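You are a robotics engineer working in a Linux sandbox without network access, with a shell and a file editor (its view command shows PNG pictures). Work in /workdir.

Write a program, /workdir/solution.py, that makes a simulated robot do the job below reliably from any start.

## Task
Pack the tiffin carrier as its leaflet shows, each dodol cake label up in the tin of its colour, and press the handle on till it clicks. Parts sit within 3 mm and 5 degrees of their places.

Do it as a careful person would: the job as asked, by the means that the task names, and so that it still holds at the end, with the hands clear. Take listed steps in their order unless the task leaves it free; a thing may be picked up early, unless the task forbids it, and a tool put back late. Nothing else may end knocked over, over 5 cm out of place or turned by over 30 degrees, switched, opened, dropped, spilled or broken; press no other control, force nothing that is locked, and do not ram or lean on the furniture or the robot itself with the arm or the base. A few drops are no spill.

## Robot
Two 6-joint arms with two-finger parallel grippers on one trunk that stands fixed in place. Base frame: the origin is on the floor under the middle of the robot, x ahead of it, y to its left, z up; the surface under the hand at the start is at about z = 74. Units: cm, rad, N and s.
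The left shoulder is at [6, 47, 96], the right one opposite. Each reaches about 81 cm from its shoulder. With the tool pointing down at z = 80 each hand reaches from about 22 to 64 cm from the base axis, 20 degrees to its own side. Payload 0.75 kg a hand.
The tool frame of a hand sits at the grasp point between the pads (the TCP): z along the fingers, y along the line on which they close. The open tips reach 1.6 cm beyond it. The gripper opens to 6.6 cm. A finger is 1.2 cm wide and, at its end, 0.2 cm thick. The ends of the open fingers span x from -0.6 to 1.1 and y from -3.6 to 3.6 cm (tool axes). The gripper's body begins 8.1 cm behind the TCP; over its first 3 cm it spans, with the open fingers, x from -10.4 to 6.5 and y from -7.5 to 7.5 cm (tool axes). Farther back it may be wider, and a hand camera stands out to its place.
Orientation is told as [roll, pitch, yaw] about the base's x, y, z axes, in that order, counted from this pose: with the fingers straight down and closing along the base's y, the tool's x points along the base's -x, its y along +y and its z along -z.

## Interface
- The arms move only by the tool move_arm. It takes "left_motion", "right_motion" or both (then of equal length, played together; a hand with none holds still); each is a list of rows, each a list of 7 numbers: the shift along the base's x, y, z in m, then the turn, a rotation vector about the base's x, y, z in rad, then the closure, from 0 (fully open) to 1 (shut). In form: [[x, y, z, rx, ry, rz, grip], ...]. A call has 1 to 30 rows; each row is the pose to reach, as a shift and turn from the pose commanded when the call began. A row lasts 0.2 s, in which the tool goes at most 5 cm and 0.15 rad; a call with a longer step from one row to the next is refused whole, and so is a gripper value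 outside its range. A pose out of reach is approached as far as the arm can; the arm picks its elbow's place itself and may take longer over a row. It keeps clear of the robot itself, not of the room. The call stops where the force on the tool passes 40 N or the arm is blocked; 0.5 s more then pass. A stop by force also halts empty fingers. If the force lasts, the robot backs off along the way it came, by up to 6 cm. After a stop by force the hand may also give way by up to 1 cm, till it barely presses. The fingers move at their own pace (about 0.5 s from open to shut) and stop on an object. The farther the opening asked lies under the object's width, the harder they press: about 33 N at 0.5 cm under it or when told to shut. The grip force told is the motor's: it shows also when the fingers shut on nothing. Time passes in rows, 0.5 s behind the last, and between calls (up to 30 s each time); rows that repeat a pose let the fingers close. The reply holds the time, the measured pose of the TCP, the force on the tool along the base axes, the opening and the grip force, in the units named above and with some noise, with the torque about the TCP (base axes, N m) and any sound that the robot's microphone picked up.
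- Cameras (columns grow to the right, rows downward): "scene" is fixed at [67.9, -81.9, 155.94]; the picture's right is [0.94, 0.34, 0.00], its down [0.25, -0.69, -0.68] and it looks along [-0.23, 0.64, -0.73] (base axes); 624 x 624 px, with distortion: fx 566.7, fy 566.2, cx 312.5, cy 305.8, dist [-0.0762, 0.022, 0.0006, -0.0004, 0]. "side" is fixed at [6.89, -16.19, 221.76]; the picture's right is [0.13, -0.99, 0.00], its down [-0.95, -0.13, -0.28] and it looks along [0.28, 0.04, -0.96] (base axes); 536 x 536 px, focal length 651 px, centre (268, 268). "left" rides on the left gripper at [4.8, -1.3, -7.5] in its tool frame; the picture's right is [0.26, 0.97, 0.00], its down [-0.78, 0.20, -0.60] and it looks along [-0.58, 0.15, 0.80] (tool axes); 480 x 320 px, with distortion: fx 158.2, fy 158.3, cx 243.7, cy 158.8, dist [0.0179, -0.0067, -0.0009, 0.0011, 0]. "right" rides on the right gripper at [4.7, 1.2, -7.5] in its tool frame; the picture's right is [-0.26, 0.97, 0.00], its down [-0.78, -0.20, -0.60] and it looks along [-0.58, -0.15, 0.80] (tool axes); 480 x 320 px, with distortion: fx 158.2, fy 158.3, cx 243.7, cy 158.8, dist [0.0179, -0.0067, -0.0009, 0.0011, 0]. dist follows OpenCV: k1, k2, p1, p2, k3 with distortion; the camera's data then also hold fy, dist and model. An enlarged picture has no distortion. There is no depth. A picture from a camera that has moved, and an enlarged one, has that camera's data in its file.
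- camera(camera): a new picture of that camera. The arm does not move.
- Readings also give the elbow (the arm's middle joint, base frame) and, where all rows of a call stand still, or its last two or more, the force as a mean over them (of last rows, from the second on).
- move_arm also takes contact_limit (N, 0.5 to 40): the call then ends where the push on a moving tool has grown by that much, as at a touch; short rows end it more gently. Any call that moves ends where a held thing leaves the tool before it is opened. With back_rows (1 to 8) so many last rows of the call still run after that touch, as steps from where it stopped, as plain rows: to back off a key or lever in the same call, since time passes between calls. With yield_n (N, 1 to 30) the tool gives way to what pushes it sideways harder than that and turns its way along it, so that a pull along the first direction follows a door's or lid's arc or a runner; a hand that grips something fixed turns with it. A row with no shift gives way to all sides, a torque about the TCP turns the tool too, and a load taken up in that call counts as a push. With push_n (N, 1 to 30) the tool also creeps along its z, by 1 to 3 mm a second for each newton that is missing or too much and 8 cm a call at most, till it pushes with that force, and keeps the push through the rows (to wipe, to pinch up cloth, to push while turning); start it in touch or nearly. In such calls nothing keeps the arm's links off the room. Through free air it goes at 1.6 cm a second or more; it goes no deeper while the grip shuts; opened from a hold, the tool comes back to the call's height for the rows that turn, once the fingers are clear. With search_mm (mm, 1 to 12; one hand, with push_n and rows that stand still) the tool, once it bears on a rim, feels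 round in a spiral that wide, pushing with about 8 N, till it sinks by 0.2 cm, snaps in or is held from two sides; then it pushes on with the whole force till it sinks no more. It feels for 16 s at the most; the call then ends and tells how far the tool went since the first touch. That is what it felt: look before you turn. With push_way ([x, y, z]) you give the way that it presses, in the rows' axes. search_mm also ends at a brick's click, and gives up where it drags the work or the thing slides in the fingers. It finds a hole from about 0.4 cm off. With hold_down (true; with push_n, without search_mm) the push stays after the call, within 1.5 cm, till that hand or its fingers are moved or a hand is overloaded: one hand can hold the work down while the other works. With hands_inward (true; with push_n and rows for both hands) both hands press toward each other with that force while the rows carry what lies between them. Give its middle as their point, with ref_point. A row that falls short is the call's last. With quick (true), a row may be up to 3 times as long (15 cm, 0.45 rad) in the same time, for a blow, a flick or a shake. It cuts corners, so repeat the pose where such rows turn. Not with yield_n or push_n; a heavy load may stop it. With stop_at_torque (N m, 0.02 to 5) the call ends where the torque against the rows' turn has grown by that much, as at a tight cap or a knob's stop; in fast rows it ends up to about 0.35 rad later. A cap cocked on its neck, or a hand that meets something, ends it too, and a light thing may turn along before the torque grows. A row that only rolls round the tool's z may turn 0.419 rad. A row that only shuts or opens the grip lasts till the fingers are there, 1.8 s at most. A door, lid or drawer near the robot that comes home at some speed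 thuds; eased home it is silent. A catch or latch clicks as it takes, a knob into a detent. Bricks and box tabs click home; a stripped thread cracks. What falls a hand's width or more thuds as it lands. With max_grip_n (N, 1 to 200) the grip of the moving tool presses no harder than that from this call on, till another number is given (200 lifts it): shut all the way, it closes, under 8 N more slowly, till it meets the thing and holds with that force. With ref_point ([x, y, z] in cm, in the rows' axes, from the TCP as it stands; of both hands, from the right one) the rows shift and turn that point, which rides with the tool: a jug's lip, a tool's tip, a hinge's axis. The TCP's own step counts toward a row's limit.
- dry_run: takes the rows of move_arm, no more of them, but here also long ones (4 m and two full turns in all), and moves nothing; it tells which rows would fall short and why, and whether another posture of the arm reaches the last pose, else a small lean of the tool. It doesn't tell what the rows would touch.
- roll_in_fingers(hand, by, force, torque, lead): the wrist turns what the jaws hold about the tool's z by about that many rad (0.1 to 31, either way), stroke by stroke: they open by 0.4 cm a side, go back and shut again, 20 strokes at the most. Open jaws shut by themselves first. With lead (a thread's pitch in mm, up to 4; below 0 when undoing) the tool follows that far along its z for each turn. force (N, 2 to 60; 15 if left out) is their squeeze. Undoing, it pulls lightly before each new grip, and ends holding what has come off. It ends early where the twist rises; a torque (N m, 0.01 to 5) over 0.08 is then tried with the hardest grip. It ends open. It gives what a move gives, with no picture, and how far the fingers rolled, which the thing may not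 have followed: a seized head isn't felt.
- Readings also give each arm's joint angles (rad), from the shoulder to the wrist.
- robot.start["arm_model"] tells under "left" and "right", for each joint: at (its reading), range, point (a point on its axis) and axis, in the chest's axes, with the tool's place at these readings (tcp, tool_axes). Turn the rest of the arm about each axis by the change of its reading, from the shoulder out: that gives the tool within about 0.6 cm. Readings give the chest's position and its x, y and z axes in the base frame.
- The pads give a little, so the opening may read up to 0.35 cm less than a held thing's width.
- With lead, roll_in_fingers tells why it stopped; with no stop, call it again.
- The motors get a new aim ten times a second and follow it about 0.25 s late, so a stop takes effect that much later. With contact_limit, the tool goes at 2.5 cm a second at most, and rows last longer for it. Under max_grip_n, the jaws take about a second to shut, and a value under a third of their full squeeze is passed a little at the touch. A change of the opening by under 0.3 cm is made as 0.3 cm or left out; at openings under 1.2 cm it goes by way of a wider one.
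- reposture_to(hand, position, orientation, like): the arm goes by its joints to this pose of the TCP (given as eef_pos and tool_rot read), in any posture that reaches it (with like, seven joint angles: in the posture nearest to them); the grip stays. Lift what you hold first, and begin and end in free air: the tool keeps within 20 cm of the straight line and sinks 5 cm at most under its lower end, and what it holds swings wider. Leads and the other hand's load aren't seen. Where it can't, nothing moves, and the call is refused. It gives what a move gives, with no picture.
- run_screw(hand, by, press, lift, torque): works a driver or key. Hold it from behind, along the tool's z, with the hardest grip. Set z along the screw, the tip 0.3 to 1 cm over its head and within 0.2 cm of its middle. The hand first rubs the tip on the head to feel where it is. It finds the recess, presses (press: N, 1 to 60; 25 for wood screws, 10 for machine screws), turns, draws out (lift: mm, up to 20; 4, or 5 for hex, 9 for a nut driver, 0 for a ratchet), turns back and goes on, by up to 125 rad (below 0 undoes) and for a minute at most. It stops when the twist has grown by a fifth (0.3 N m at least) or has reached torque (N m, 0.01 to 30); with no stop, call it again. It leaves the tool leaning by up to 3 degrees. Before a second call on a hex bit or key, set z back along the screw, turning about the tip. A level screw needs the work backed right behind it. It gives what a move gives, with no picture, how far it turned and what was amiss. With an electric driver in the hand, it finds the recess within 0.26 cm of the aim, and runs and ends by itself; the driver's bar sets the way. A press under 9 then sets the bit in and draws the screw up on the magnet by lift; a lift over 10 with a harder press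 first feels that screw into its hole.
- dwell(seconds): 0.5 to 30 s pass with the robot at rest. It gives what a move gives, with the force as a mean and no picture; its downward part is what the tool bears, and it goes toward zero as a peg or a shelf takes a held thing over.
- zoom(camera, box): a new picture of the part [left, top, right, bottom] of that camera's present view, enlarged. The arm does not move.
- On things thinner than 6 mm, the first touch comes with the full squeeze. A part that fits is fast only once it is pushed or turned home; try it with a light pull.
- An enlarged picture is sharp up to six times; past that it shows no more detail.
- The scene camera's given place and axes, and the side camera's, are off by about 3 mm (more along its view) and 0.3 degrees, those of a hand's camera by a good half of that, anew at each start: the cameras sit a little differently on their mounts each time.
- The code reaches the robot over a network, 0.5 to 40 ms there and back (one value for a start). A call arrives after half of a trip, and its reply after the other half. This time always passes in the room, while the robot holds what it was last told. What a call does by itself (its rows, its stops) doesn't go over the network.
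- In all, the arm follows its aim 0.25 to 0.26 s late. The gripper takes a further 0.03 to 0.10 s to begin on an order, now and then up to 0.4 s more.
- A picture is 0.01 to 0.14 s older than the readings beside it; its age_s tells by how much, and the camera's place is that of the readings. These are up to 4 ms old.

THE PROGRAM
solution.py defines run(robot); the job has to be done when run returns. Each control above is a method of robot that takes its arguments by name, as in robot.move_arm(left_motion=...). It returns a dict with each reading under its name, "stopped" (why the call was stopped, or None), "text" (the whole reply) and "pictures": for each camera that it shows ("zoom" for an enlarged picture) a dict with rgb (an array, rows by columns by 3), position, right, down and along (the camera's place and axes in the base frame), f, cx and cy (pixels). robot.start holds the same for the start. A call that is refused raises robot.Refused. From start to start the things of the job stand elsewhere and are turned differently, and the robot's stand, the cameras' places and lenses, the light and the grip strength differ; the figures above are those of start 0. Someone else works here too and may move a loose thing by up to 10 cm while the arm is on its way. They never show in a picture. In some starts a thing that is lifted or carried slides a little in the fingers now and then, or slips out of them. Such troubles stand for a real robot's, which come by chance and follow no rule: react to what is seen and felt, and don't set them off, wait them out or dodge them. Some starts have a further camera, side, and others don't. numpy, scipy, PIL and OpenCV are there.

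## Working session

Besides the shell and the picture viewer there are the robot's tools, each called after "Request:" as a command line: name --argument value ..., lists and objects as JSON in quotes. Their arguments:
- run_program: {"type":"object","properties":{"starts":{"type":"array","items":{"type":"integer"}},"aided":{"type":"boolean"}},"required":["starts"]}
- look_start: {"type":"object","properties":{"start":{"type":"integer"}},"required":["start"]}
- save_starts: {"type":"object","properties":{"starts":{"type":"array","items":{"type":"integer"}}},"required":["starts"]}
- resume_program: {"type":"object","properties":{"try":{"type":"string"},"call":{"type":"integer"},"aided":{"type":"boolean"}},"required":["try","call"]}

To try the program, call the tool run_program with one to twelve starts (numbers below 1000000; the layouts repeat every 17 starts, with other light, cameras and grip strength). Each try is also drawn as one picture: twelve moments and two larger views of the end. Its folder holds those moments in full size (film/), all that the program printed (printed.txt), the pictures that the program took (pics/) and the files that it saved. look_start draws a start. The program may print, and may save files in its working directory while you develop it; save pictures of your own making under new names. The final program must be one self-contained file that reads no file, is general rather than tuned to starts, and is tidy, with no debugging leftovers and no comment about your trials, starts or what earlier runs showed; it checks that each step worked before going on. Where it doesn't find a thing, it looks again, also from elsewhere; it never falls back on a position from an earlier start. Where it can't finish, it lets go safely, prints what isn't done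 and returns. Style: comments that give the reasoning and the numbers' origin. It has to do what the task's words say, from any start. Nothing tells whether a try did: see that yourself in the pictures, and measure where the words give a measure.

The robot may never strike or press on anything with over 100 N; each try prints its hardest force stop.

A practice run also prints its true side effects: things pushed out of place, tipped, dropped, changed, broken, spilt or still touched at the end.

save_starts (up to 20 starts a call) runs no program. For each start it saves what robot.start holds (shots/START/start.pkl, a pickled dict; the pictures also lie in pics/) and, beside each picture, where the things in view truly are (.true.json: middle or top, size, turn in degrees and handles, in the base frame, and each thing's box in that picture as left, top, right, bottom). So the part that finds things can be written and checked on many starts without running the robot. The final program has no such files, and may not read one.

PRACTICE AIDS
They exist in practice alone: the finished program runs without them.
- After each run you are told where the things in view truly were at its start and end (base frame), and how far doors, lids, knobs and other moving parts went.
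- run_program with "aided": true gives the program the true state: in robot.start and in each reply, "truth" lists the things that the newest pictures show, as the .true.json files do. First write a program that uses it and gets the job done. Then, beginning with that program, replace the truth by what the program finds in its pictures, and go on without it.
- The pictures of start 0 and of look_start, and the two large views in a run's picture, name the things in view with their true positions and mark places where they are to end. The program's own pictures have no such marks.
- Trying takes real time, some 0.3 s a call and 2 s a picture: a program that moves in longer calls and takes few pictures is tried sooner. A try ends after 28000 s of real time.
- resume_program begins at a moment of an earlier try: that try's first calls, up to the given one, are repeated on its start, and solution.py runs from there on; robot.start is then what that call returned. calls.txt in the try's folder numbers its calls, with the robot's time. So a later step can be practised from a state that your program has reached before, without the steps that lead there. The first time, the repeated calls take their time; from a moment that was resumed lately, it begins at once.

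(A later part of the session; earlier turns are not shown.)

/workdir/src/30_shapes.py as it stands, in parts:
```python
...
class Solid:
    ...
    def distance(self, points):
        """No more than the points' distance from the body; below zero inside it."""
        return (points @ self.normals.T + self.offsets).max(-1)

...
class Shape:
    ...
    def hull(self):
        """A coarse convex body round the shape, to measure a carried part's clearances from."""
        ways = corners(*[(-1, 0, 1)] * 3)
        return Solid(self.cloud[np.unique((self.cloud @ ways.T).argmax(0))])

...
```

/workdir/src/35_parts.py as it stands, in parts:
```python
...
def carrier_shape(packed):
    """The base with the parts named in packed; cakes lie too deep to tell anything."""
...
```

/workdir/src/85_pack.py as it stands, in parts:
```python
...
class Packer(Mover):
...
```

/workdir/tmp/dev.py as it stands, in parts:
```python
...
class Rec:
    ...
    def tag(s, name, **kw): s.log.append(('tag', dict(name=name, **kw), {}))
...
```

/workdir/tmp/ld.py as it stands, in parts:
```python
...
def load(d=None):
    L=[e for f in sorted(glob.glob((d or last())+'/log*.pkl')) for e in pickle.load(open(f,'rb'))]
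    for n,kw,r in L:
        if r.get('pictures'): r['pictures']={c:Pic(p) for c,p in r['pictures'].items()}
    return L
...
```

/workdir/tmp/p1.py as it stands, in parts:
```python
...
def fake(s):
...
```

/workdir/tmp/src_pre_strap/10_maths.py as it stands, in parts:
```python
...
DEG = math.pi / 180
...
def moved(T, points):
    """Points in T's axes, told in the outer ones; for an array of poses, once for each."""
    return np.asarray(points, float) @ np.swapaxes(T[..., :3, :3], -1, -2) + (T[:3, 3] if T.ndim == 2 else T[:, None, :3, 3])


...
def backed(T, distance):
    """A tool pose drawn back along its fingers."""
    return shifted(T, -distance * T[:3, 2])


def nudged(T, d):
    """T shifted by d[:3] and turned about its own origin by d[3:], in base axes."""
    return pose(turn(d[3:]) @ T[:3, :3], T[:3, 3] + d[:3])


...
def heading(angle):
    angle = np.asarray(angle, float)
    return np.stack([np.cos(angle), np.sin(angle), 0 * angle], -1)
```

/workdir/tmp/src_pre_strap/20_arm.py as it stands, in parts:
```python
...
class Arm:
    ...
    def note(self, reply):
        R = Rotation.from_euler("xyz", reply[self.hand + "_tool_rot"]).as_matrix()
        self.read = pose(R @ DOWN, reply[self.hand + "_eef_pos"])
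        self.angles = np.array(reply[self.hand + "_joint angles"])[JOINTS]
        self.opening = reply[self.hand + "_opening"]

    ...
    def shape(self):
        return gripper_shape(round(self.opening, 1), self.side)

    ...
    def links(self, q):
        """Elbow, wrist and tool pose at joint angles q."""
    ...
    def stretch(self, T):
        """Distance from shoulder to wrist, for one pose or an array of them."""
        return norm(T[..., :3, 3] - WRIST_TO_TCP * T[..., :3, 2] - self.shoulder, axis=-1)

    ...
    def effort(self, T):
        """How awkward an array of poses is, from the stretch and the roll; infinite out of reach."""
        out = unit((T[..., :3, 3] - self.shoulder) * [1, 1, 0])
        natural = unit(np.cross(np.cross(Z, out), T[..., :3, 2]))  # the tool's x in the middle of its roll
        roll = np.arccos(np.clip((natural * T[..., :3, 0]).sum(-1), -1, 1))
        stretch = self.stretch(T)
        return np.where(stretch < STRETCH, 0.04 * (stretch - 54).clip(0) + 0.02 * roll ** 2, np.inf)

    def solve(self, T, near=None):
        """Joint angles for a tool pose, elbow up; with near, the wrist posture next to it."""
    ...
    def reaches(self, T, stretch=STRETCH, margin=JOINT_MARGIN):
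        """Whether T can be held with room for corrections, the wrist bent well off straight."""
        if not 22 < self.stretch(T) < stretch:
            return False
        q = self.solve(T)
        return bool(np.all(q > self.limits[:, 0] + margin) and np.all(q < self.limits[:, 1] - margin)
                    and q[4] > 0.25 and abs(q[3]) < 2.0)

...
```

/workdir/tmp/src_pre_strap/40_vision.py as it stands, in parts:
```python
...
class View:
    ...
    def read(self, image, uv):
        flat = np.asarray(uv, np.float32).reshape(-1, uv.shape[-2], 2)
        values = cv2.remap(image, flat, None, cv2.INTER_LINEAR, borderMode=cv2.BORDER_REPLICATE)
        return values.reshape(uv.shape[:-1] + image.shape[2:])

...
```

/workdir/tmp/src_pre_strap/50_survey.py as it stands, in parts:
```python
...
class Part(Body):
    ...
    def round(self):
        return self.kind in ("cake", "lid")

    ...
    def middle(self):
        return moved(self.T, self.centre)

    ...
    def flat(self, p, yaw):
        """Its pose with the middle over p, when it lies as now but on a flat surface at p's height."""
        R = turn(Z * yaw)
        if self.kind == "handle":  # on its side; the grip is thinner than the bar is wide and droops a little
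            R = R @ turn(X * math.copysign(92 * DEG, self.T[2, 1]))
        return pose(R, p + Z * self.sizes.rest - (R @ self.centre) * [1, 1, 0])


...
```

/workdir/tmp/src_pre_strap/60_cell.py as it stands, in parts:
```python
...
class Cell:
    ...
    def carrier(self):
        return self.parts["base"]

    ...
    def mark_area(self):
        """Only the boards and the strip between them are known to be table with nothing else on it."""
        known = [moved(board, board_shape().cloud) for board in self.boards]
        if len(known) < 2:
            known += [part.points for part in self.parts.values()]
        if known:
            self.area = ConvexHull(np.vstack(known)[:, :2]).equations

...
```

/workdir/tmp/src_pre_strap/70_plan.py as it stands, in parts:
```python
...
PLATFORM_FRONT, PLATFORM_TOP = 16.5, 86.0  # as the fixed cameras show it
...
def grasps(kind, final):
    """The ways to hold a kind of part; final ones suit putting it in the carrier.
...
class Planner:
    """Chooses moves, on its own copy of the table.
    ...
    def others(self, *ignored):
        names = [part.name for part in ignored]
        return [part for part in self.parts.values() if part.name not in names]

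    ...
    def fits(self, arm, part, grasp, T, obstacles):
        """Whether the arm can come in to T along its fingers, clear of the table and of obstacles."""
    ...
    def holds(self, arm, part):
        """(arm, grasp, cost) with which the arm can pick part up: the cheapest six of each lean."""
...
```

```bash
cd /workdir; cat src/70_plan.py
```

```text
# ----------------------------------------------------------------------------
# Planning: grasps, places, and what to move next
# ----------------------------------------------------------------------------
# Costs are reckoned in relays: 1 is as bad as picking a part up once more.

PAD = 0.7  # the middle of the pads lies this far beyond the TCP
HOVER = 9.0  # from here a hand's camera sees all of a part, with room for it to lie 3 cm off
UPRIGHT_REACH = 56.0  # from the shoulder, for an upright tool at table height and hovering over it
GRIP_WIDTH = (1.1, 2.1)  # the handle's grip is 1.3 to 1.8 thick, and the pads give by up to 0.35
PLATFORM_FRONT, PLATFORM_TOP = 16.5, 86.0  # as the fixed cameras show it
# approach, held: the tool's pose in the part's axes before and after the fingers shut.
# width: what the opening may then read. hover: how far back the first look is taken.
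Grasp = namedtuple("Grasp", "approach held width cost hover", defaults=[HOVER])
Move = namedtuple("Move", "name arm grasp goal final cost")


def tool_axes(roll, lean=0):
    """Fingers down, rolled about the upright and leant about the closing line (degrees)."""
    return turn(Z * roll * DEG) @ DOWN @ turn(Y * lean * DEG)


def grasp_at(pad, R, width, cost, tip=np.zeros(3)):
    """The pads round the point pad. On a thin wall the tool may come in turned by the
    rotation vector tip, since the pads swing the part into line as they shut."""
    return Grasp(*(pose(Q, pad - PAD * Q[:, 2]) for Q in (turn(tip) @ R, R)), width, cost)


def wall_grasps(leans, final):
    """On a tin's wall, away from its lugs; tipped outward only, which lifts the tin's far side."""
    for where in (90, 270) if final else np.add.outer((90, 270), (-58, -45, -23, 0, 23, 45, 58)).flat:
        for side, lean, tip in itertools.product((-90, 90), leans, (0,) if final else (0, 10, 20)):
            out = heading(where * DEG)
            yield grasp_at(WALL * out - 1.3 * math.cos(lean * DEG) * Z, tool_axes(where + side, lean),
                           (0.08, 0.9), abs(lean) / 130 + tip / 70, np.cross(Z, out) * tip * DEG)


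def handle_grasps(leans, final):
    """On a handle that lies on either side: across its grip or, if only to move it, on its bar."""
    for roll, up, lean in itertools.product((0, 180), (-1, 1), leans):
        for slant in (0, 10, 20) if final else (0, -12, 12, 24):  # above 0 from the grip's side
            R = turn(X * up * (slant - 90) * DEG) @ tool_axes(roll, lean)
            # The grip's axis lies 0.95 over the table; the shut fingers end 0.1 over it, or higher.
            corner = 1.15 * abs(R[1, 1]) + 0.6 * abs(R[1, 0])
            beyond = min((0.85 - corner) / abs(R[1, 2]), 0.75)
            if beyond > 0.35:
                yield grasp_at(GRIP_HEIGHT * Z + (beyond - 0.9) * R[:, 2], R, GRIP_WIDTH,
                               abs(lean) / (260 if final else 130) + abs(slant) / 80)
        for tip in () if final else (0, 15, 30):
            yield grasp_at(np.array([0, 0.35 * up, 0.2]), turn(X * -up * math.pi / 2) @ tool_axes(roll, lean),
                           (0.08, 0.8), 0.1 + abs(lean) / 130 + tip / 90, X * -up * tip * DEG)


def round_grasps(kind, leans, final):
    """On the lid's knob, or across a cake: high up to pack it, since the fingers widen and the tin is narrow."""
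    for roll, lean in itertools.product(range(0, 360, 15), leans):
        height, width = ((1.85 - abs(lean) / 130, (1.7, 2.4)) if kind == "lid"
                         else (-0.45 if final else -0.9, (5.0, 5.9)))
        yield grasp_at(Z * height, tool_axes(roll, lean), width, abs(lean) / 130)


@functools.cache
def grasps(kind, final):
    """The ways to hold a kind of part; final ones suit putting it in the carrier.

    A leaning tool reaches up to 15 cm farther, but only an upright one passes between the straps. The
    handle is packed with a level tool, and there the lean spares the wrist a bend of over 90 degrees.
    """
    leans = (0, -14, 14, -27, 27, -38, 38, -48, 48)[:9 if not final else 7 if kind == "handle" else 1]
    found = (wall_grasps(leans, final) if kind in ("tin", "base") else
             handle_grasps(leans, final) if kind == "handle" else round_grasps(kind, leans, final))
    points, opening = KINDS[kind].shape.cloud, KINDS[kind].opening
    if kind == "base":
        return list(filter(None, (past_straps(grasp, points[points[:, 2] > 0.5], opening) for grasp in found)))
    return [grasp for grasp in found if all(hand_gap(gripper_shape(opening, side), T, points, False) > 0.7
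                                            for side in (-1, 1) for T in grasp[:2])]


def past_straps(grasp, straps, opening):
    """A grasp on the base if the gripper clears its straps all the way in and out, priced by that room.

    Till the first look the tool may be 2.5 cm off, so that look is taken from where it has 3 cm.
    """
    def gaps(T, opening, distances):
        return [min(hand_gap(gripper_shape(opening, side), backed(T, d), straps) for side in (-1, 1)) for d in distances]

    if min(gaps(grasp.held, opening, range(0, 20, 2))) < 0.7:
        return None
    distances = np.arange(3.0, 22, 1.5)
    wide = gaps(grasp.approach, FULL_OPENING, distances)
    least = min(wide + gaps(grasp.approach, opening, range(3)))
    hover = max(d + 1.5 for d, gap in zip(distances, wide) if gap < 3 or d < HOVER)
    return grasp._replace(cost=grasp.cost + 0.3 * max(2.5 - least, 0), hover=hover) if least > 1.2 else None


def hand_gap(shape, T, points, fingers=True):
    """The least distance, up to 9 cm, from a gripper at T to points."""
    local = moved(inverse(T), points)
    local = local[norm(local + 9 * Z, axis=1) < 20]
    return min(solid.distance(local).min(initial=9) for solid in shape.solids[0 if fingers else 2:])


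def arm_gap(arm, shape, T, points):
    elbow, wrist, _ = arm.links(arm.solve(T))
    return min(hand_gap(shape, T, points), from_segment(points, elbow, wrist).min(initial=9) - FOREARM_RADIUS)


def platform_gap(points):
    """The points' least distance from the platform that the robot stands on."""
    return np.maximum(points[:, 0] - PLATFORM_FRONT, points[:, 2] - PLATFORM_TOP).min()


def by_cost(costs, most):
    """The indices of the lowest finite costs, in order."""
    finite = np.flatnonzero(np.isfinite(costs))
    return zip(*np.unravel_index(finite[np.argsort(costs.flat[finite], kind="stable")[:most]], costs.shape))


def entry_height(part):
    """How far over its seat a part is 2 cm clear of the straps' tips."""
    return STRAP_TOP + 2 - part.shape.cloud[:, 2].min() - SEATS[part.name]


def way_in(part, tool):
    """Poses that the right tool passes on its way to the pose tool, where part is seated, and away from it."""
    return [backed(tool, 7 if part.kind == "handle" else 2)] + [
        shifted(tool, Z * height) for height in np.linspace(0, entry_height(part), 4)]


class Planner:
    """Chooses moves, on its own copy of the table.

    Where the base is set out, neither arm reaches over it with an upright tool.
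    So it is first brought to a site within the right arm's reach; that arm
    packs, while the left one brings the tins over and watches from the side.
    """

    def __init__(self, cell, site=None):
        self.cell, self.left, self.right = cell, cell.left, cell.right
        self.parts = {name: copy.copy(part) for name, part in cell.parts.items()}
        self.carrier, self.begun, self.seats = self.parts["base"], bool(cell.packed), {}
        self.steps = [name for name in SEATS if name in self.parts]
        self.site = self.carrier.T[:3, 3] if site is None else site
        grid = corners(np.arange(20, 76, 1.5), np.arange(-66, 66, 1.5), [0])
        self.grid = grid[(grid[:, :2] @ cell.area[:, :2].T + cell.area[:, 2]).max(1) < -3]

    def others(self, *ignored):
        names = [part.name for part in ignored]
        return [part for part in self.parts.values() if part.name not in names]

    def overhang(self, arm, part, Ts):
        """For an array of tool poses, how much farther out than part the gripper stands."""
        points = moved(Ts, gripper_shape(part.sizes.opening, arm.side).hull.vertices)
        return (self.cell.beyond(points).max(-1) - max(self.cell.beyond(part.points).max(), 0)).clip(0)

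    def shunned(self, arm, part, Ts):
        """Tool poses within some 25 degrees of one that led to trouble cost more: a retry should differ."""
        return sum(0.4 * np.exp(-((Ts - T)[:, :3, :3] ** 2).sum((1, 2)) / 0.4)
                   for name, hand, T in self.cell.failures if name == part.name and hand is arm)

    def fits(self, arm, part, grasp, T, obstacles):
        """Whether the arm can come in to T along its fingers, clear of the table and of obstacles."""
        if not (arm.reaches(T) and arm.reaches(backed(T, grasp.hover))):
            return False
        shape = gripper_shape(part.sizes.opening, arm.side)
        if any(moved(T, solid.vertices)[:, 2].min() < TABLE + BOARD[2] + 1 for solid in shape.solids[2:]):
            return False
        if min(platform_gap(moved(backed(T, d), shape.hull.vertices)) for d in (0, grasp.hover)) < 1:
            return False
        for solid in finger_shape(grasp.width[0]).solids:  # a fingertip may just brush the surface
            tip = min(moved(T, solid.vertices), key=lambda p: p[2])
            if tip[2] < np.nan_to_num(self.cell.floor(tip[None], 0.3), nan=TABLE + BOARD[2]) - 0.15:
                return False
        points = np.vstack([np.zeros((0, 3))] + [other.points for other in obstacles])
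        return all(arm_gap(arm, shape, backed(T, d), points) > 1.2 for d in (0, HOVER / 2, HOVER))

    def seat(self, part, grasp):
        """The cost and the pose of part in the carrier, turned to leave the gripper the most room."""
        key = part.name, part.round or id(grasp)
        if key not in self.seats:
            carrier, options = self.carrier, [(np.inf, np.eye(4))]
            home = upright(carrier.T[:3, 3] + Z * SEATS[part.name], yaw_of(carrier.T))
            straps = carrier.points[carrier.shape.cloud[:, 2] > max(SEATS[part.name] + 2, 0.5)]
            points = np.vstack([straps] + [other.points for other in self.others(part, carrier)])
            shape = gripper_shape(part.sizes.opening, self.right.side)
            towards = unit((self.left.shoulder - home[:3, 3]) * [1, 1, 0])
            for yaw in range(0, 360, 6 if part.round else 180):
                tool = home @ pose(turn(Z * yaw * DEG)) @ grasp.held
                way = way_in(part, tool)
                if all(self.right.reaches(T) for T in way):
                    gap = min(arm_gap(self.right, shape, T, points) for T in way)
                    in_view = max(0, (backed(tool, 10) - home)[:3, 3] @ towards)
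                    if gap > 0.4:
                        options.append((self.right.effort(tool) + max(0, 1.8 - gap) + 0.1 * in_view, tool))
            self.seats[key] = min(options, key=lambda option: option[0])
        cost, tool = self.seats[key]
        return cost, tool @ inverse(grasp.held)

    def direct(self, part, T, ignored=()):
        """The move that takes part from T straight into the carrier, if there is one."""
        table = grasps(part.kind, True)
        Ts = T @ np.array([grasp.approach for grasp in table])
        costs = self.right.effort(Ts) + self.shunned(self.right, part, Ts)
        costs += [grasp.cost + self.seat(part, grasp)[0] for grasp in table]
        costs[self.overhang(self.right, Part(part.name, T), Ts) > 0.5] = np.inf
        for k, in by_cost(costs, len(table)):
            if self.fits(self.right, part, table[k], Ts[k], self.others(part, *ignored)):
                return Move(part.name, self.right, table[k], self.seat(part, table[k])[1], True, 0)
        return None

    def hampers(self, site, p, kind):
        """Whether a carrier at site is in the right arm's way to a part at p.

        The gripper's body spans up to 8 cm, and the forearm is lower than the straps for 22 cm.
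        """
        p, site = p * [1, 1, 0], site * [1, 1, 0]
        elbow = p + 22 * unit((self.right.shoulder - p) * [1, 1, 0])
        return from_segment(site, p, elbow) < (16 if kind == "tin" else 13)

    def places(self, part, costs, yaws, kept):
        """Poses for part at the grid's points, their costs, and where each other part is in the way.

        costs and yaws are told for each point; the parts in kept may not be moved aside.
        """
        finite = np.isfinite(costs)
        yaws = np.broadcast_to(yaws, (len(costs), np.shape(yaws)[-1]))[finite]
        spots, costs = (np.repeat(k[finite], yaws.shape[1], 0) for k in (self.grid, costs))
        Ts = upright(spots, yaws.ravel()) @ part.flat(np.zeros(3), 0)
        floors = self.cell.floor(moved(Ts, part.footprint), 0.9)
        costs = costs + 0.5 * np.isnan(floors)  # set on a board's edge, a part tips a little
        Ts[:, 2, 3] += np.nan_to_num(floors, nan=TABLE + BOARD[2])
        discs, blocked = moved(Ts, part.discs)[:, :, None, :2], {}
        for other in self.others(part):
            gap = (norm(discs - moved(other.T, other.discs)[:, :2], axis=-1).min((1, 2))
                   - part.sizes.span - other.sizes.span)
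            blocked[other] = gap < 2.0
            price = np.inf if other in kept or other is self.carrier else 1.3
            costs = costs + 0.3 * np.exp(-gap.clip(0) / 3) + np.where(blocked[other], price, 0)
        return Ts, costs, blocked

    def spots(self, part, costs, kept):
        if part is not self.carrier:
            costs = np.where(self.hampers(self.site, self.grid, part.kind), np.inf, costs)
        return self.places(part, costs, np.arange(0, 360, 15) * DEG, kept)

    def nearer(self, part, kept):
        """Places from which the right arm can take part with an upright tool."""
        right = self.right.distance(self.grid)
        reach = UPRIGHT_REACH + (WALL if part.kind in ("tin", "base") else 1)
        costs = np.where((right < reach) & (right > 28), 0.03 * (right - 52).clip(0), np.inf)
        return self.spots(part, costs, kept)

    def aside(self, part, kept, reserved):
        """Places away from the points reserved; best where the right arm alone reaches them."""
        right, left = self.right.distance(self.grid), self.left.distance(self.grid)
        costs = (1.0 * (right > UPRIGHT_REACH - 1) + 0.7 * ((left < 70) & (right < UPRIGHT_REACH + 12))
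                 + 0.004 * norm((self.grid - part.middle)[:, :2], axis=1))
        room = part.sizes.span + np.ptp(part.discs[:, 0]) / 2 + 10  # 10: any other part's half length and a gap
        nearest = np.minimum(left, right)
        apart = norm((self.grid[:, None] - reserved)[..., :2], axis=-1).min(1)
        costs[(nearest > UPRIGHT_REACH + 4) | (nearest < 28) | (apart < room)] = np.inf
        return self.spots(part, costs, kept)

    def holds(self, arm, part):
        """(arm, grasp, cost) with which the arm can pick part up: the cheapest six of each lean."""
        table, found = grasps(part.kind, False), {}
        Ts = part.T @ np.array([grasp.approach for grasp in table])
        costs = arm.effort(Ts) + 0.15 * self.overhang(arm, part, Ts) + self.shunned(arm, part, Ts)
        costs += [grasp.cost for grasp in table]
        for k, in by_cost(costs, len(table)):
            alike = found.setdefault(round(math.asin(abs(Ts[k, 2, 0])) / (12 * DEG)), [])
            if len(alike) < 6 and self.fits(arm, part, table[k], Ts[k], self.others(part)):
                alike.append((arm, table[k], costs[k]))
        return sum(found.values(), [])

    def relay(self, part, places, useful=None):
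        """The cheapest move of part to one of places, and the parts that are in its way there."""
        holds = [hold for arm in self.cell.arms for hold in self.holds(arm, part)]
        (Ts, costs, blocked), useless = places, set()
        open_places, = np.nonzero(np.isfinite(costs))
        table = np.full((len(holds), len(Ts)), np.inf)
        for row, (arm, grasp, cost) in zip(table, holds):
            row[open_places] = cost + costs[open_places] + arm.effort(Ts[open_places] @ grasp.held)
        for h, k in by_cost(table, 3000):
            (arm, grasp, cost), blockers = holds[h], [other for other in blocked if blocked[other][k]]
            if k not in useless and self.fits(arm, part, grasp, Ts[k] @ grasp.held, self.others(part, *blockers)):
                if useful is None or useful(part, Ts[k], blockers):
                    return Move(part.name, arm, grasp, Ts[k], False, 1 + cost), blockers
                useless.add(k)
        return None, []

    def way(self, part, reserved=(), useful=None):
        """The move that brings part nearer or, with points reserved, out of their way.

        If something lies on its best place, the move that clears that comes first.
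        """
        kept = self.others() if len(reserved) > 1 else []
        while True:
            places = self.aside(part, kept, reserved) if reserved else self.nearer(part, kept)
            move, blockers = self.relay(part, places, useful)
            if not blockers:
                return move
            clearing = [self.way(other, [*reserved, move.goal[:3, 3]]) for other in blockers]
            if all(clearing):
                return clearing[0]
            kept += [other for other, way in zip(blockers, clearing) if not way]

    def best_yaw(self, p):
        """The straps stand side by side as seen from the left arm."""
        return bearing(self.left.shoulder - p) + math.pi / 2

    def site_costs(self, p, slack):
        """For the carrier at points p. The right arm must reach over its straps, the left
        one must come near enough to watch, and there must be room for a tin where both reach."""
        shared = self.grid[(self.right.distance(self.grid) < UPRIGHT_REACH + 3) & (self.left.distance(self.grid) < 68)]
        room = (~self.hampers(p[:, None], shared, "tin")).sum(1)
        right, left = self.right.distance(p), self.left.distance(p)
        return np.where((right > 37 - slack) & (right < 50.5 + slack) & (left < 95 + slack) & (room > 6 - 3 * slack),
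                        0.01 * np.abs(right - 45) + 0.04 * (left - 82).clip(0) + np.exp(-room / 20), np.inf)

    @property
    def sited(self):
        """Whether the carrier stands fit for packing; once packing has begun it is left where it is."""
        T, p = self.carrier.T, self.carrier.T[:3, 3]
        return self.begun or bool(
            tilt_of(T) < 2.5 * DEG and np.isfinite(self.site_costs(p[None], 2.0)[0])
            and abs(wrap(yaw_of(T) - self.best_yaw(p), math.pi)) < 30 * DEG
            and not any(self.hampers(p, other.middle, other.kind) for other in self.others(self.carrier)
                        if norm((p - self.site)[:2]) > 3))

    def next_move(self):
        if self.sited:
            self.site, part = self.carrier.T[:3, 3], self.parts[self.steps[0]]
            return self.direct(part, part.T) or self.way(part, useful=self.direct)
        here = np.where(norm((self.grid - self.site)[:, :2], axis=1) < 1, 0, np.inf)
        places = self.places(self.carrier, here, self.best_yaw(self.site) + DEG * np.r_[-18:19:9, 162:199:9], [])
        blockers = [other for other, where in places[2].items()
                    if where.all() or self.hampers(self.site, other.middle, other.kind)]
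        if blockers:
            return next(filter(None, (self.way(other, [self.site]) for other in blockers)), None)
        move, blockers = self.relay(self.carrier, places)
        return move if move and not blockers else self.way(self.carrier)

    def make_room(self):
        """When there is no move for the part that is due: its neighbours go aside, or else it comes nearer."""
        part = self.parts[self.steps[0]] if self.sited else self.carrier
        near = sorted(self.others(part, self.carrier), key=lambda other: norm(other.middle - part.middle))
        moves = (self.way(other, [part.middle]) for other in near if norm(other.middle - part.middle) < 16)
        return next(filter(None, moves), None) or self.way(part)

    def rehearse(self, most):
        """The cost of all that is left to do; infinite if it gets stuck or comes to more than most."""
        cost = 0
        while self.steps:
            move = self.next_move()
            if move is None or cost + move.cost > most:
                return np.inf
            cost += move.cost
            self.parts[move.name].T, self.seats = move.goal, {}
            if move.final:
                self.begun = True
                del self.parts[self.steps.pop(0)]
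        return cost

    def choose_site(self):
        """The level site, of those that look best and lie 4 cm apart, whose rehearsal costs least."""
        costs = self.site_costs(self.grid, 0)
        costs[np.isnan(self.cell.floor(self.grid[:, None] + circle(RIM, 0), 0.9))] = np.inf
        looks = costs + sum(1.0 * self.hampers(self.grid, part.middle, part.kind) for part in self.others(self.carrier))
        best, site = 2 * len(self.parts), None  # more than two relays for each part is going in circles
        for _ in range(20):
            k = looks.argmin()
            if looks[k] + 3 < best:  # the base and two tins at least have to be brought
                cost = costs[k] + Planner(self.cell, self.grid[k]).rehearse(best - costs[k])
                best, site = (cost, self.grid[k]) if cost < best else (best, site)
            looks[norm(self.grid - self.grid[k], axis=1) < 4] = np.inf
        return site
```

```bash
cd /workdir; cat tmp/pp.sh; cat tmp/lib.py | cut -c1-160 | head -60; cat tmp/pp.py 2>/dev/null | cut -c1-200 | head -70
```

```text
cd /workdir; export OMP_NUM_THREADS=1 OPENBLAS_NUM_THREADS=1; python tmp/p1.py "range(0,17,2)" $1 > tmp/o1.txt 2>&1 & python tmp/p1.py "range(1,17,2)" $1 > tmp/o2.txt 2>&1; wait; cat tmp/o1.txt tmp/o2.txt | sed 's/ YT YC / /; s/ RT RC / /; s/ PT PC LID / /; s/handle/h/g'
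import re,sys;sys.path.insert(0,'/workdir/tmp')
from ld import *
for f in sorted(glob.glob('/workdir/src/*.py')): exec(compile(open(f).read().replace('#D return','return'),f,'exec'))
def draw(view,bodies,s=2,crop=True):
    im=cv2.resize((255*(view.rgb/255)**.7).astype(np.uint8),None,fx=s,fy=s,interpolation=cv2.INTER_CUBIC);U=[]
    for b,col in zip(bodies,[(0,255,0),(255,0,255),(0,200,255),(255,120,0)]*3):
        _,uv,n,_=view.outline(b);U.append(uv)
        for p in uv: cv2.circle(im,tuple(np.round(((p+.5)*s-.5)*8).astype(int)),7,col,-1,cv2.LINE_AA,3)
    U=np.vstack(U)
    if crop and len(U)>5:
        a=((U.min(0)-15)*s).astype(int).clip(0);b=((U.max(0)+15)*s).astype(int);im=im[a[1]:b[1],a[0]:b[0]]
    return im
def kind_of(n): return 'base' if n.startswith('green tiffin') else n.split()[-1]
def truth_of(L): return [kw['T'] for n,kw,r in L if n=='tag' and kw['name']=='truth'][0]
def true_name(n): return dict(base='green tiffin tin',lid='tiffin lid',handle='tiffin handle').get(n) or n.replace(' tin',' tiffin tin').replace(' cake',' dodol
OFF=dict(base=-5.45,tin=2.25,cake=1.3,lid=-.8,handle=-2.45)
def versus(part,t):
    c=part.T[:3,3]-OFF[part.kind]*part.T[:3,2]
    return c-t['centre'],tilt_of(part.T)/DEG-t['tilt'],0 if part.round else wrap(yaw_of(part.T)/DEG-t['yaw'],180)
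def dbg_lead(*a): pass
```

```bash
cd /workdir; cat tmp/p1.py | cut -c1-220; sed -n 1,39p tmp/dev.py | cut -c1-200
```

```text
exec(open('/workdir/tmp/lib.py').read());import time
from lay import truth
class RB: pass
def fake(s):
    rb=RB();rb.start=pickle.load(open(f'/workdir/shots/{s}/start.pkl','rb'));c=Cell(rb);T=truth(s)
    for n,t in T.items():
        if 'board' in n: c.boards.append(upright([*t['centre'][:2],74.8],(t['yaw']+90)*DEG))
    if len(c.boards)<2: c.boards.append(upright([44,-30,74.8],0))
    for n in ('base',*SEATS):
        t=T[true_name(n)];p=Part(n,np.eye(4));R=turn(Z*t['yaw']*DEG)
        if n=='handle': R=R@turn(X*92*DEG*(1 if len(sys.argv)<3 else -1))
        p.T=pose(R,np.array(t['centre'])+OFF[p.kind]*R[:,2]);c.parts[n]=p
    c.mark_area();return c
def lean(T): return math.acos(-T[2,2])/DEG
if __name__=='__main__':
  for s in eval(sys.argv[1]):
    c=fake(s);o=[];t0=time.time();site=Planner(c).choose_site();t1=time.time()-t0
    for it in range(30):
        if site is None: o.append('NO SITE');break
        m=Planner(c,site).next_move()
        if not m: o.append('!!');break
        part=c.parts[m.name];nm=''.join(w[0] for w in m.name.split()) if ' ' in m.name else m.name
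        if m.final:
            o.append(nm.upper()+('%d'%lean(m.goal@m.grasp.held) if nm=='handle' else ''));c.packed+=(m.name,);del c.parts[m.name];c.carrier.shape=carrier_shape(c.packed)
            if len(c.packed)==9: break
        else:
            o.append('%s:%s%d(%d,%d%s)'%(nm,m.arm.hand[0],lean(part.T@m.grasp.approach),*m.goal[:2,3],'~' if np.isnan(c.floor(moved(m.goal,part.footprint),.3)) else ''));part.T=m.goal
    print(s,'%ds'%t1,' '.join(o))


import pickle, traceback, time, re
TRUTH = {}
class Rec:
    """records all calls"""
    def __init__(s, robot):
        s._r = robot; s.start = robot.start; s.Refused = robot.Refused; s.log = [('start', {}, robot.start)]; s.sounds = []; s.n = 0
    def __getattr__(s, n):
        def f(**kw):
            r = getattr(s._r, n)(**kw); s.log.append((n, kw, dict(r, pictures={c: dict(p, rgb=cv2.imencode('.png', p['rgb'])[1].tobytes()) for c, p in r.get('pictures', {}).items()}))); s.n += 1
            TRUTH.update({t['name']: t for t in r.get('truth', [])})
            extra = [l for l in r['text'].split('\n') if n != 'zoom' and not re.match(r'(time|left_|right_|chest|left joints|right joints|stops so far)', l)]
            if extra: s.sounds += extra; dbg('  ## ' + ' / '.join(extra)[:300])
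            return r
        return f
    def heard(s):
        o, s.sounds = s.sounds, []; return len(o)
    def tag(s, name, **kw): s.log.append(('tag', dict(name=name, **kw), {}))
    def save(s):
        for k in range(0, len(s.log), 250): pickle.dump(s.log[k:k + 250], open('log%02d.pkl' % (k // 250), 'wb'))
DBG = []; REC = [None]
def dbg(t): DBG.append('%3d %s' % (REC[0].n if REC[0] else 0, t))
def fmt(d): return '(%.2f %.2f %.2f|%.1f %.1f %.1f)' % (*d[:3], *(d[3:] / DEG))
def true_name(n): return dict(base='green tiffin tin', lid='tiffin lid', handle='tiffin handle').get(n) or n.replace(' tin', ' tiffin tin').replace(' cake', ' dodol cake')
OFF = dict(base=-5.45, tin=2.25, cake=1.3, lid=-.8, handle=-2.45)
def centre(p): return p.T[:3, 3] - OFF[p.kind] * p.T[:3, 2]
def vs(p):
    t = TRUTH.get(true_name(p.name))
    if not t: return ''
    return 'vs[%.1f %.1f %.1f t%.0f/%d y%.0f]' % (*(centre(p) - t['centre']), tilt_of(p.T) / DEG, t['tilt'], 0 if p.round else wrap(yaw_of(p.T) / DEG - t['yaw'], 180))
def vs_rel(p, c):
    t, u = TRUTH.get(true_name(p.name)), TRUTH.get(true_name('base'))
    if not (t and u): return ''
    return 'rel[%.2f %.2f %.2f t%d/%d y%.0f]' % (*(centre(p) - centre(c) - t['centre'] + u['centre']), t['tilt'], u['tilt'], 0 if p.round else wrap((yaw_of(p.T) - yaw_of(c.T)) / DEG - t['yaw'] + u['ya
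def dbg_parts(cell, what):
    if REC[0]: REC[0].tag(what, parts={n: p.T for n, p in cell.parts.items()}, boards=list(cell.boards), packed=cell.packed, truth=dict(TRUTH))
    bad = [f'{n} {vs(p)}' for n, p in cell.parts.items() if true_name(n) in TRUTH and norm(centre(p) - TRUTH[true_name(n)]['centre']) > 1.3]
    dbg(f'{what}: boards={len(cell.boards)} missing={cell.missing} {bad or ""}')
```

```bash
cd /workdir; cat > tmp/ps.py <<'E'
exec(open('/workdir/tmp/lib.py').read());import time
class RB: pass
def cell_at(run,call):
    L=load('/workdir/runs/'+run);k=-1;rb=RB();rb.start=L[0][2];c=Packer(rb);tag=None
    for n,kw,r in L:
        if n!='tag': k+=1
        if k>call: break
        if n=='move_arm':
            for a in c.arms: a.note(r)
        if n=='tag' and 'packed' in kw: tag=kw
    c.boards=tag['boards'];c.packed=tag['packed']
    for n,T in tag['parts'].items(): c.parts[n]=Part(n,T)
    c.carrier.shape=carrier_shape(c.packed);c.mark_area();return c
def lean(T): return math.acos(-T[2,2])/DEG
E
cat > tmp/t1.py <<'E'
exec(open('/workdir/tmp/ps.py').read())
c=cell_at('019_start5030',264)
for n,p in c.parts.items(): print(n,p.middle.round(1),[round(float(a.distance(p.middle)),1) for a in c.arms])
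P=Planner(c);p=P.parts['yellow cake']
for arm in c.arms:
    print(arm.hand,len(P.holds(arm,p)))
    table=grasps('cake',False);Ts=p.T@np.array([g.approach for g in table]);e=arm.effort(Ts)
    print(arm.stretch(Ts).min())
    for k in np.flatnonzero(np.isfinite(e)): print(round(lean(Ts[k])),arm.stretch(Ts[k]).round(1),arm.reaches(Ts[k]),arm.reaches(backed(Ts[k],9)),P.fits(arm,p,table[k],Ts[k],[]),P.fits(arm,p,table[k],Ts[k],P.others(p)))
E
python tmp/t1.py
```

```text
red tin [32.8 31.7 79.3] [30.9, 83.1]
purple tin [39.3 16.3 79.3] [45.3, 71.5]
base [ 43.7 -31.4  79.3] [87.0, 40.8]
lid [ 43.5 -44.7  75.4] [99.1, 37.6]
red cake [30.5 -4.1 76.6] [56.7, 49.4]
purple cake [ 31.1 -52.2  77.1] [102.3, 25.6]
handle [ 32.1 -17.7  75. ] [69.8, 39.2]
yellow cake [61.5  2.4 76.6] [71.2, 74.4]
left 0
56.32441041327865
48 57.5 False True False False
48 56.3 True False False False
48 56.4 True False False False
48 57.8 False True False False
48 57.5 False True False False
48 56.3 True False False False
48 56.4 True False False False
48 57.8 False True False False
right 0
59.35092714922621
```

```bash
cd /workdir; cat > tmp/t2.py <<'E'
import sys;sys.argv=sys.argv[:1]
exec(open('/workdir/tmp/p1.py').read().split("if __name__")[0])
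rng=np.random.default_rng(0);D={}
for s in range(17):
    c=fake(s)
    for n,p in c.parts.items():
        a=rng.uniform(0,6.28,200);r=rng.uniform(3,10,200);q=p.middle+np.c_[r*np.cos(a),r*np.sin(a),0*a]
        d=np.minimum(*[arm.distance(q) for arm in c.arms]);D.setdefault(p.kind,[]).append((min(arm.distance(p.middle) for arm in c.arms),d))
print(c.left.limits)
for k,v in D.items():
    d=np.concatenate([x[1] for x in v]);print(k,'max start',np.sort([x[0] for x in v])[-5:].round(0),[ (t,round((d>t).mean(),3)) for t in (68,70,72,74,76,78)])
# envelope
c=fake(0);P=Planner(c)
for kind,name in(('cake','red cake'),('tin','red tin'),('lid','lid'),('handle','handle'),('base','base')):
    o=[]
    for d in range(66,82,1):
        ok=0
        for t in range(8):
            p=copy.copy(c.parts[name]);yaw=rng.uniform(0,6.28);b=rng.uniform(-.9,-.6)
            p.T=p.flat(c.left.shoulder*[1,1,0]+d*heading(b)+74*Z,yaw);P.parts={name:p,'base':p};P.cell.boards=[]
            ok+=bool(P.holds(c.left,p))
        o.append(f'{d}:{ok}')
    print(kind,' '.join(o))
E
python tmp/t2.py
```

```text
[[-3.05  3.05]
 [-1.82  1.22]
 [ 0.03  3.11]
 [-3.05  3.05]
 [-1.83  2.2 ]
 [-3.05  3.05]]
base max start [62. 63. 63. 64. 65.] [(68, np.float64(0.037)), (70, np.float64(0.014)), (72, np.float64(0.003)), (74, np.float64(0.0)), (76, np.float64(0.0)), (78, np.float64(0.0))]
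cake max start [63. 66. 67. 69. 70.] [(68, np.float64(0.036)), (70, np.float64(0.024)), (72, np.float64(0.012)), (74, np.float64(0.007)), (76, np.float64(0.003)), (78, np.float64(0.001))]
tin max start [62. 62. 63. 65. 69.] [(68, np.float64(0.027)), (70, np.float64(0.014)), (72, np.float64(0.006)), (74, np.float64(0.003)), (76, np.float64(0.001)), (78, np.float64(0.0))]
lid max start [46. 47. 53. 54. 56.] [(68, np.float64(0.0)), (70, np.float64(0.0)), (72, np.float64(0.0)), (74, np.float64(0.0)), (76, np.float64(0.0)), (78, np.float64(0.0))]
handle max start [63. 63. 66. 69. 70.] [(68, np.float64(0.127)), (70, np.float64(0.079)), (72, np.float64(0.047)), (74, np.float64(0.025)), (76, np.float64(0.008)), (78, np.float64(0.002))]
cake 66:8 67:8 68:8 69:8 70:8 71:6 72:0 73:0 74:0 75:0 76:0 77:0 78:0 79:0 80:0 81:0
tin 66:8 67:8 68:8 69:8 70:8 71:8 72:8 73:8 74:8 75:5 76:0 77:0 78:0 79:0 80:0 81:0
lid 66:8 67:8 68:8 69:8 70:8 71:7 72:0 73:0 74:0 75:0 76:0 77:0 78:0 79:0 80:0 81:0
handle 66:8 67:8 68:8 69:8 70:7 71:4 72:0 73:0 74:0 75:0 76:0 77:0 78:0 79:0 80:0 81:0
base 66:7 67:7 68:6 69:6 70:6 71:6 72:4 73:4 74:4 75:1 76:0 77:0 78:0 79:0 80:0 81:0
```

```bash
cd /workdir; cat > tmp/t1.py <<'E'
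exec(open('/workdir/tmp/ps.py').read())
L=load('/workdir/runs/019_start5006');k=-1;rb=RB();rb.start=L[0][2];c=Packer(rb);a=c.right
np.set_printoptions(precision=2,suppress=True,linewidth=150)
for n,kw,r in L:
    if n!='tag': k+=1
    if n=='move_arm':
        if k in(566,646,647) and 'right_motion' in kw:
            q=a.angles;print(k,'from',q,a.read[:3,3])
            for i,row in enumerate(kw['right_motion']):
                T=nudged(a.read,np.r_[np.array(row[:3])*100,row[3:6]]);q=a.solve(T,q)
                if i%2==0: print(i,T[:3,3],q,round(lean(T)),a.reaches(T,60,.02))
        a.note(r)
        if k in(566,646,647): print('end',a.angles,a.read[:3,3])
E
python tmp/t1.py
```

```text
566 from [ 1.03  0.91  1.06 -0.14  1.44 -0.48] [33.89 -5.71 78.77]
0 [33.49 -6.27 81.32] [ 1.03  0.85  1.09 -0.14  1.48 -0.49] 18 True
2 [33.21 -6.58 87.18] [ 1.03  0.75  1.08 -0.14  1.58 -0.5 ] 17 True
4 [32.81 -7.2  92.79] [ 1.04  0.67  1.03 -0.14  1.71 -0.52] 17 True
6 [32.4  -7.81 98.39] [ 1.04  0.62  0.93 -0.15  1.85 -0.54] 17 True
8 [ 32.08  -8.27 102.91] [ 1.04  0.64  0.75 -0.16  2.04 -0.57] 18 True
10 [ 33.37  -9.58 102.9 ] [ 0.96  0.66  0.71 -0.05  2.09 -0.35] 18 True
12 [ 34.55 -10.89 102.91] [ 0.88  0.68  0.69  0.07  2.12 -0.13] 20 True
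14 [ 35.73 -12.13 102.58] [0.8  0.69 0.7  0.18 2.13 0.11] 24 True
16 [ 36.7  -13.55 103.61] [0.72 0.66 0.73 0.3  2.13 0.35] 27 True
18 [ 37.14 -14.31 103.64] [0.68 0.66 0.75 0.36 2.13 0.47] 30 True
20 [ 37.52 -15.14 103.7 ] [0.64 0.65 0.78 0.42 2.13 0.58] 33 True
22 [ 37.99 -15.83 103.7 ] [0.6  0.64 0.81 0.48 2.12 0.7 ] 35 True
24 [ 38.45 -16.54 103.69] [0.56 0.63 0.85 0.53 2.1  0.82] 38 True
26 [ 38.89 -17.26 103.69] [0.52 0.62 0.89 0.59 2.09 0.93] 41 True
end [ 0.88  0.73  0.54  0.05  2.19 -0.12] [ 35.16 -10.28 104.27]
646 from [0.89 0.99 0.93 0.23 1.52 2.44] [34.5  -4.96 78.43]
0 [34.12 -5.58 80.97] [0.88 0.93 0.97 0.23 1.56 2.44] 22 True
2 [33.9  -6.08 86.82] [0.88 0.82 0.97 0.23 1.66 2.46] 22 True
4 [33.4  -6.75 92.42] [0.88 0.74 0.94 0.23 1.77 2.49] 22 True
6 [32.92 -7.45 98.  ] [0.88 0.69 0.85 0.24 1.91 2.52] 22 True
8 [ 32.54  -8.04 102.49] [0.88 0.7  0.68 0.26 2.09 2.57] 23 True
10 [ 33.67  -9.54 103.31] [0.82 0.67 0.72 0.32 2.08 2.36] 25 True
12 [ 34.88 -10.93 103.3 ] [0.76 0.65 0.75 0.37 2.07 2.15] 28 True
14 [ 36.02 -12.36 103.3 ] [0.7  0.64 0.8  0.42 2.06 1.95] 31 True
16 [ 37.1  -13.82 103.3 ] [0.64 0.62 0.85 0.48 2.04 1.74] 33 True
18 [ 38.1  -15.31 103.29] [0.58 0.6  0.9  0.53 2.02 1.52] 36 True
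20 [ 39.04 -16.82 103.29] [0.51 0.58 0.96 0.58 2.   1.31] 39 True
22 [ 39.91 -18.37 103.28] [0.45 0.56 1.02 0.63 1.97 1.09] 42 True
24 [ 40.71 -19.93 103.28] [0.39 0.54 1.08 0.69 1.95 0.87] 45 True
26 [ 41.44 -21.51 103.27] [0.33 0.51 1.15 0.74 1.92 0.65] 49 True
end [0.33 0.58 1.05 0.8  1.98 0.72] [ 42.16 -20.74 104.05]
647 from [0.33 0.58 1.05 0.8  1.98 0.72] [ 42.16 -20.74 104.05]
0 [ 42.03 -22.01 103.55] [0.3  0.52 1.14 0.78 1.93 0.56] 51 True
2 [ 42.65 -23.56 103.6 ] [0.24 0.5  1.21 0.83 1.9  0.34] 54 True
4 [ 43.2  -25.18 103.59] [0.18 0.48 1.28 0.89 1.87 0.11] 57 True
6 [ 43.69 -26.8  103.58] [ 0.12  0.45  1.35  0.94  1.84 -0.12] 60 True
8 [ 44.1  -28.43 103.58] [ 0.06  0.43  1.42  0.99  1.81 -0.34] 64 True
10 [ 44.39 -29.28  99.64] [ 0.03  0.48  1.51  1.    1.75 -0.53] 65 True
12 [ 44.39 -29.28  99.64] [ 0.03  0.48  1.51  1.    1.75 -0.53] 65 True
end [ 0.02  0.45  1.52  1.02  1.77 -0.55] [ 44.03 -29.38 100.85]
```

```bash
cd /workdir; cat > tmp/t1.py <<'E'
exec(open('/workdir/tmp/ps.py').read())
np.set_printoptions(precision=2,suppress=True,linewidth=150)
for run in ('019_start5010',):
  L=load('/workdir/runs/'+run);k=-1;rb=RB();rb.start=L[0][2];c=Packer(rb);a=c.right
  for n,kw,r in L:
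    if n!='tag': k+=1
    if n=='move_arm':
        a.note(r)
        if 670<k<682 or 689<k<700:
            P=moved(a.read,a.shape.hull.vertices);g=np.maximum(P[:,0]-PLATFORM_FRONT,P[:,2]-PLATFORM_TOP);e,w,_=a.links(a.angles)
            print(k,a.read[:3,3],a.read[:3,2],round(g.min(),1),P[g.argmin()],a.shape.hull.vertices[g.argmin()],'wrist',w,'meet' in r['text'])
E
python tmp/t1.py; grep -l "meet the robot" runs/*/dbg.txt
```

```text
671 [ 24.92 -15.85  83.47] [ 0.5  -0.04 -0.86] 2.5 [ 14.41 -15.77  88.45] [ 6.5  -0.95 -9.6 ] wrist [ 14.83 -14.97 100.74] False
672 [ 24.91 -15.87  83.45] [ 0.5  -0.04 -0.86] 2.4 [ 14.4  -15.77  88.43] [ 6.5  -0.95 -9.6 ] wrist [ 14.82 -15.01 100.67] False
674 [ 26.84 -14.72  79.38] [ 0.47  0.06 -0.88] 0.0 [ 16.51 -11.79  84.95] [ 6.5   3.45 -9.6 ] wrist [ 17.49 -15.81  97.  ] False
676 [ 26.84 -14.72  79.37] [ 0.47  0.06 -0.88] 0.0 [ 16.51 -11.79  84.94] [ 6.5   3.45 -9.6 ] wrist [ 17.49 -15.81  97.  ] False
677 [ 26.82 -14.79  79.24] [ 0.47  0.05 -0.88] -0.0 [ 16.49 -11.84  84.8 ] [ 6.5   3.45 -9.6 ] wrist [ 17.49 -15.81  96.87] True
678 [ 26.83 -14.78  79.24] [ 0.47  0.05 -0.88] -0.0 [ 16.5  -11.83  84.8 ] [ 6.5   3.45 -9.6 ] wrist [ 17.49 -15.81  96.87] True
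679 [ 26.83 -14.77  79.23] [ 0.47  0.05 -0.88] -0.0 [ 16.5  -11.82  84.79] [ 6.5   3.45 -9.6 ] wrist [ 17.49 -15.81  96.87] True
680 [ 26.83 -14.77  79.23] [ 0.47  0.05 -0.88] -0.0 [ 16.5  -11.82  84.79] [ 6.5   3.45 -9.6 ] wrist [ 17.49 -15.81  96.87] True
681 [ 26.89 -14.67  79.27] [ 0.47  0.06 -0.88] 0.0 [ 16.54 -11.74  84.8 ] [ 6.5   3.45 -9.6 ] wrist [ 17.49 -15.81  96.87] False
690 [ 27.07 -16.17  84.11] [ 0.29 -0.01 -0.96] 5.4 [ 17.98 -16.33  91.37] [ 6.5  -0.95 -9.6 ] wrist [ 21.24 -15.94 103.17] False
691 [ 27.06 -16.2   84.08] [ 0.29 -0.01 -0.96] 5.3 [ 17.97 -16.36  91.34] [ 6.5  -0.95 -9.6 ] wrist [ 21.24 -15.94 103.17] False
692 [ 26.48 -15.43  84.54] [ 0.27  0.03 -0.96] 6.0 [ 17.61 -16.51  91.99] [ 6.5  -0.95 -9.6 ] wrist [ 21.08 -15.95 103.76] False
694 [ 27.94 -15.12  79.91] [ 0.3   0.04 -0.95] 2.3 [ 18.75 -12.15  87.2 ] [ 6.5   3.45 -9.6 ] wrist [ 21.91 -15.92  98.92] False
696 [ 27.94 -15.07  79.87] [ 0.3   0.05 -0.95] 2.3 [ 18.75 -12.14  87.17] [ 6.5   3.45 -9.6 ] wrist [ 21.88 -15.96  98.88] False
697 [ 28.04 -15.01  78.03] [ 0.29  0.04 -0.96] 2.4 [ 18.94 -12.07  85.44] [ 6.5   3.45 -9.6 ] wrist [ 22.31 -15.82  97.16] False
698 [ 28.64 -15.04  75.95] [ 0.29  0.04 -0.96] 3.1 [ 19.6  -11.99  83.39] [ 6.5   3.45 -9.6 ] wrist [ 22.91 -15.75  95.06] False
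699 [ 28.71 -15.04  75.93] [ 0.29  0.04 -0.96] 3.1 [ 19.65 -12.02  83.35] [ 6.5   3.45 -9.6 ] wrist [ 23.   -15.74  95.1 ] False
runs/012_start11/dbg.txt
runs/019_start5010/dbg.txt
```

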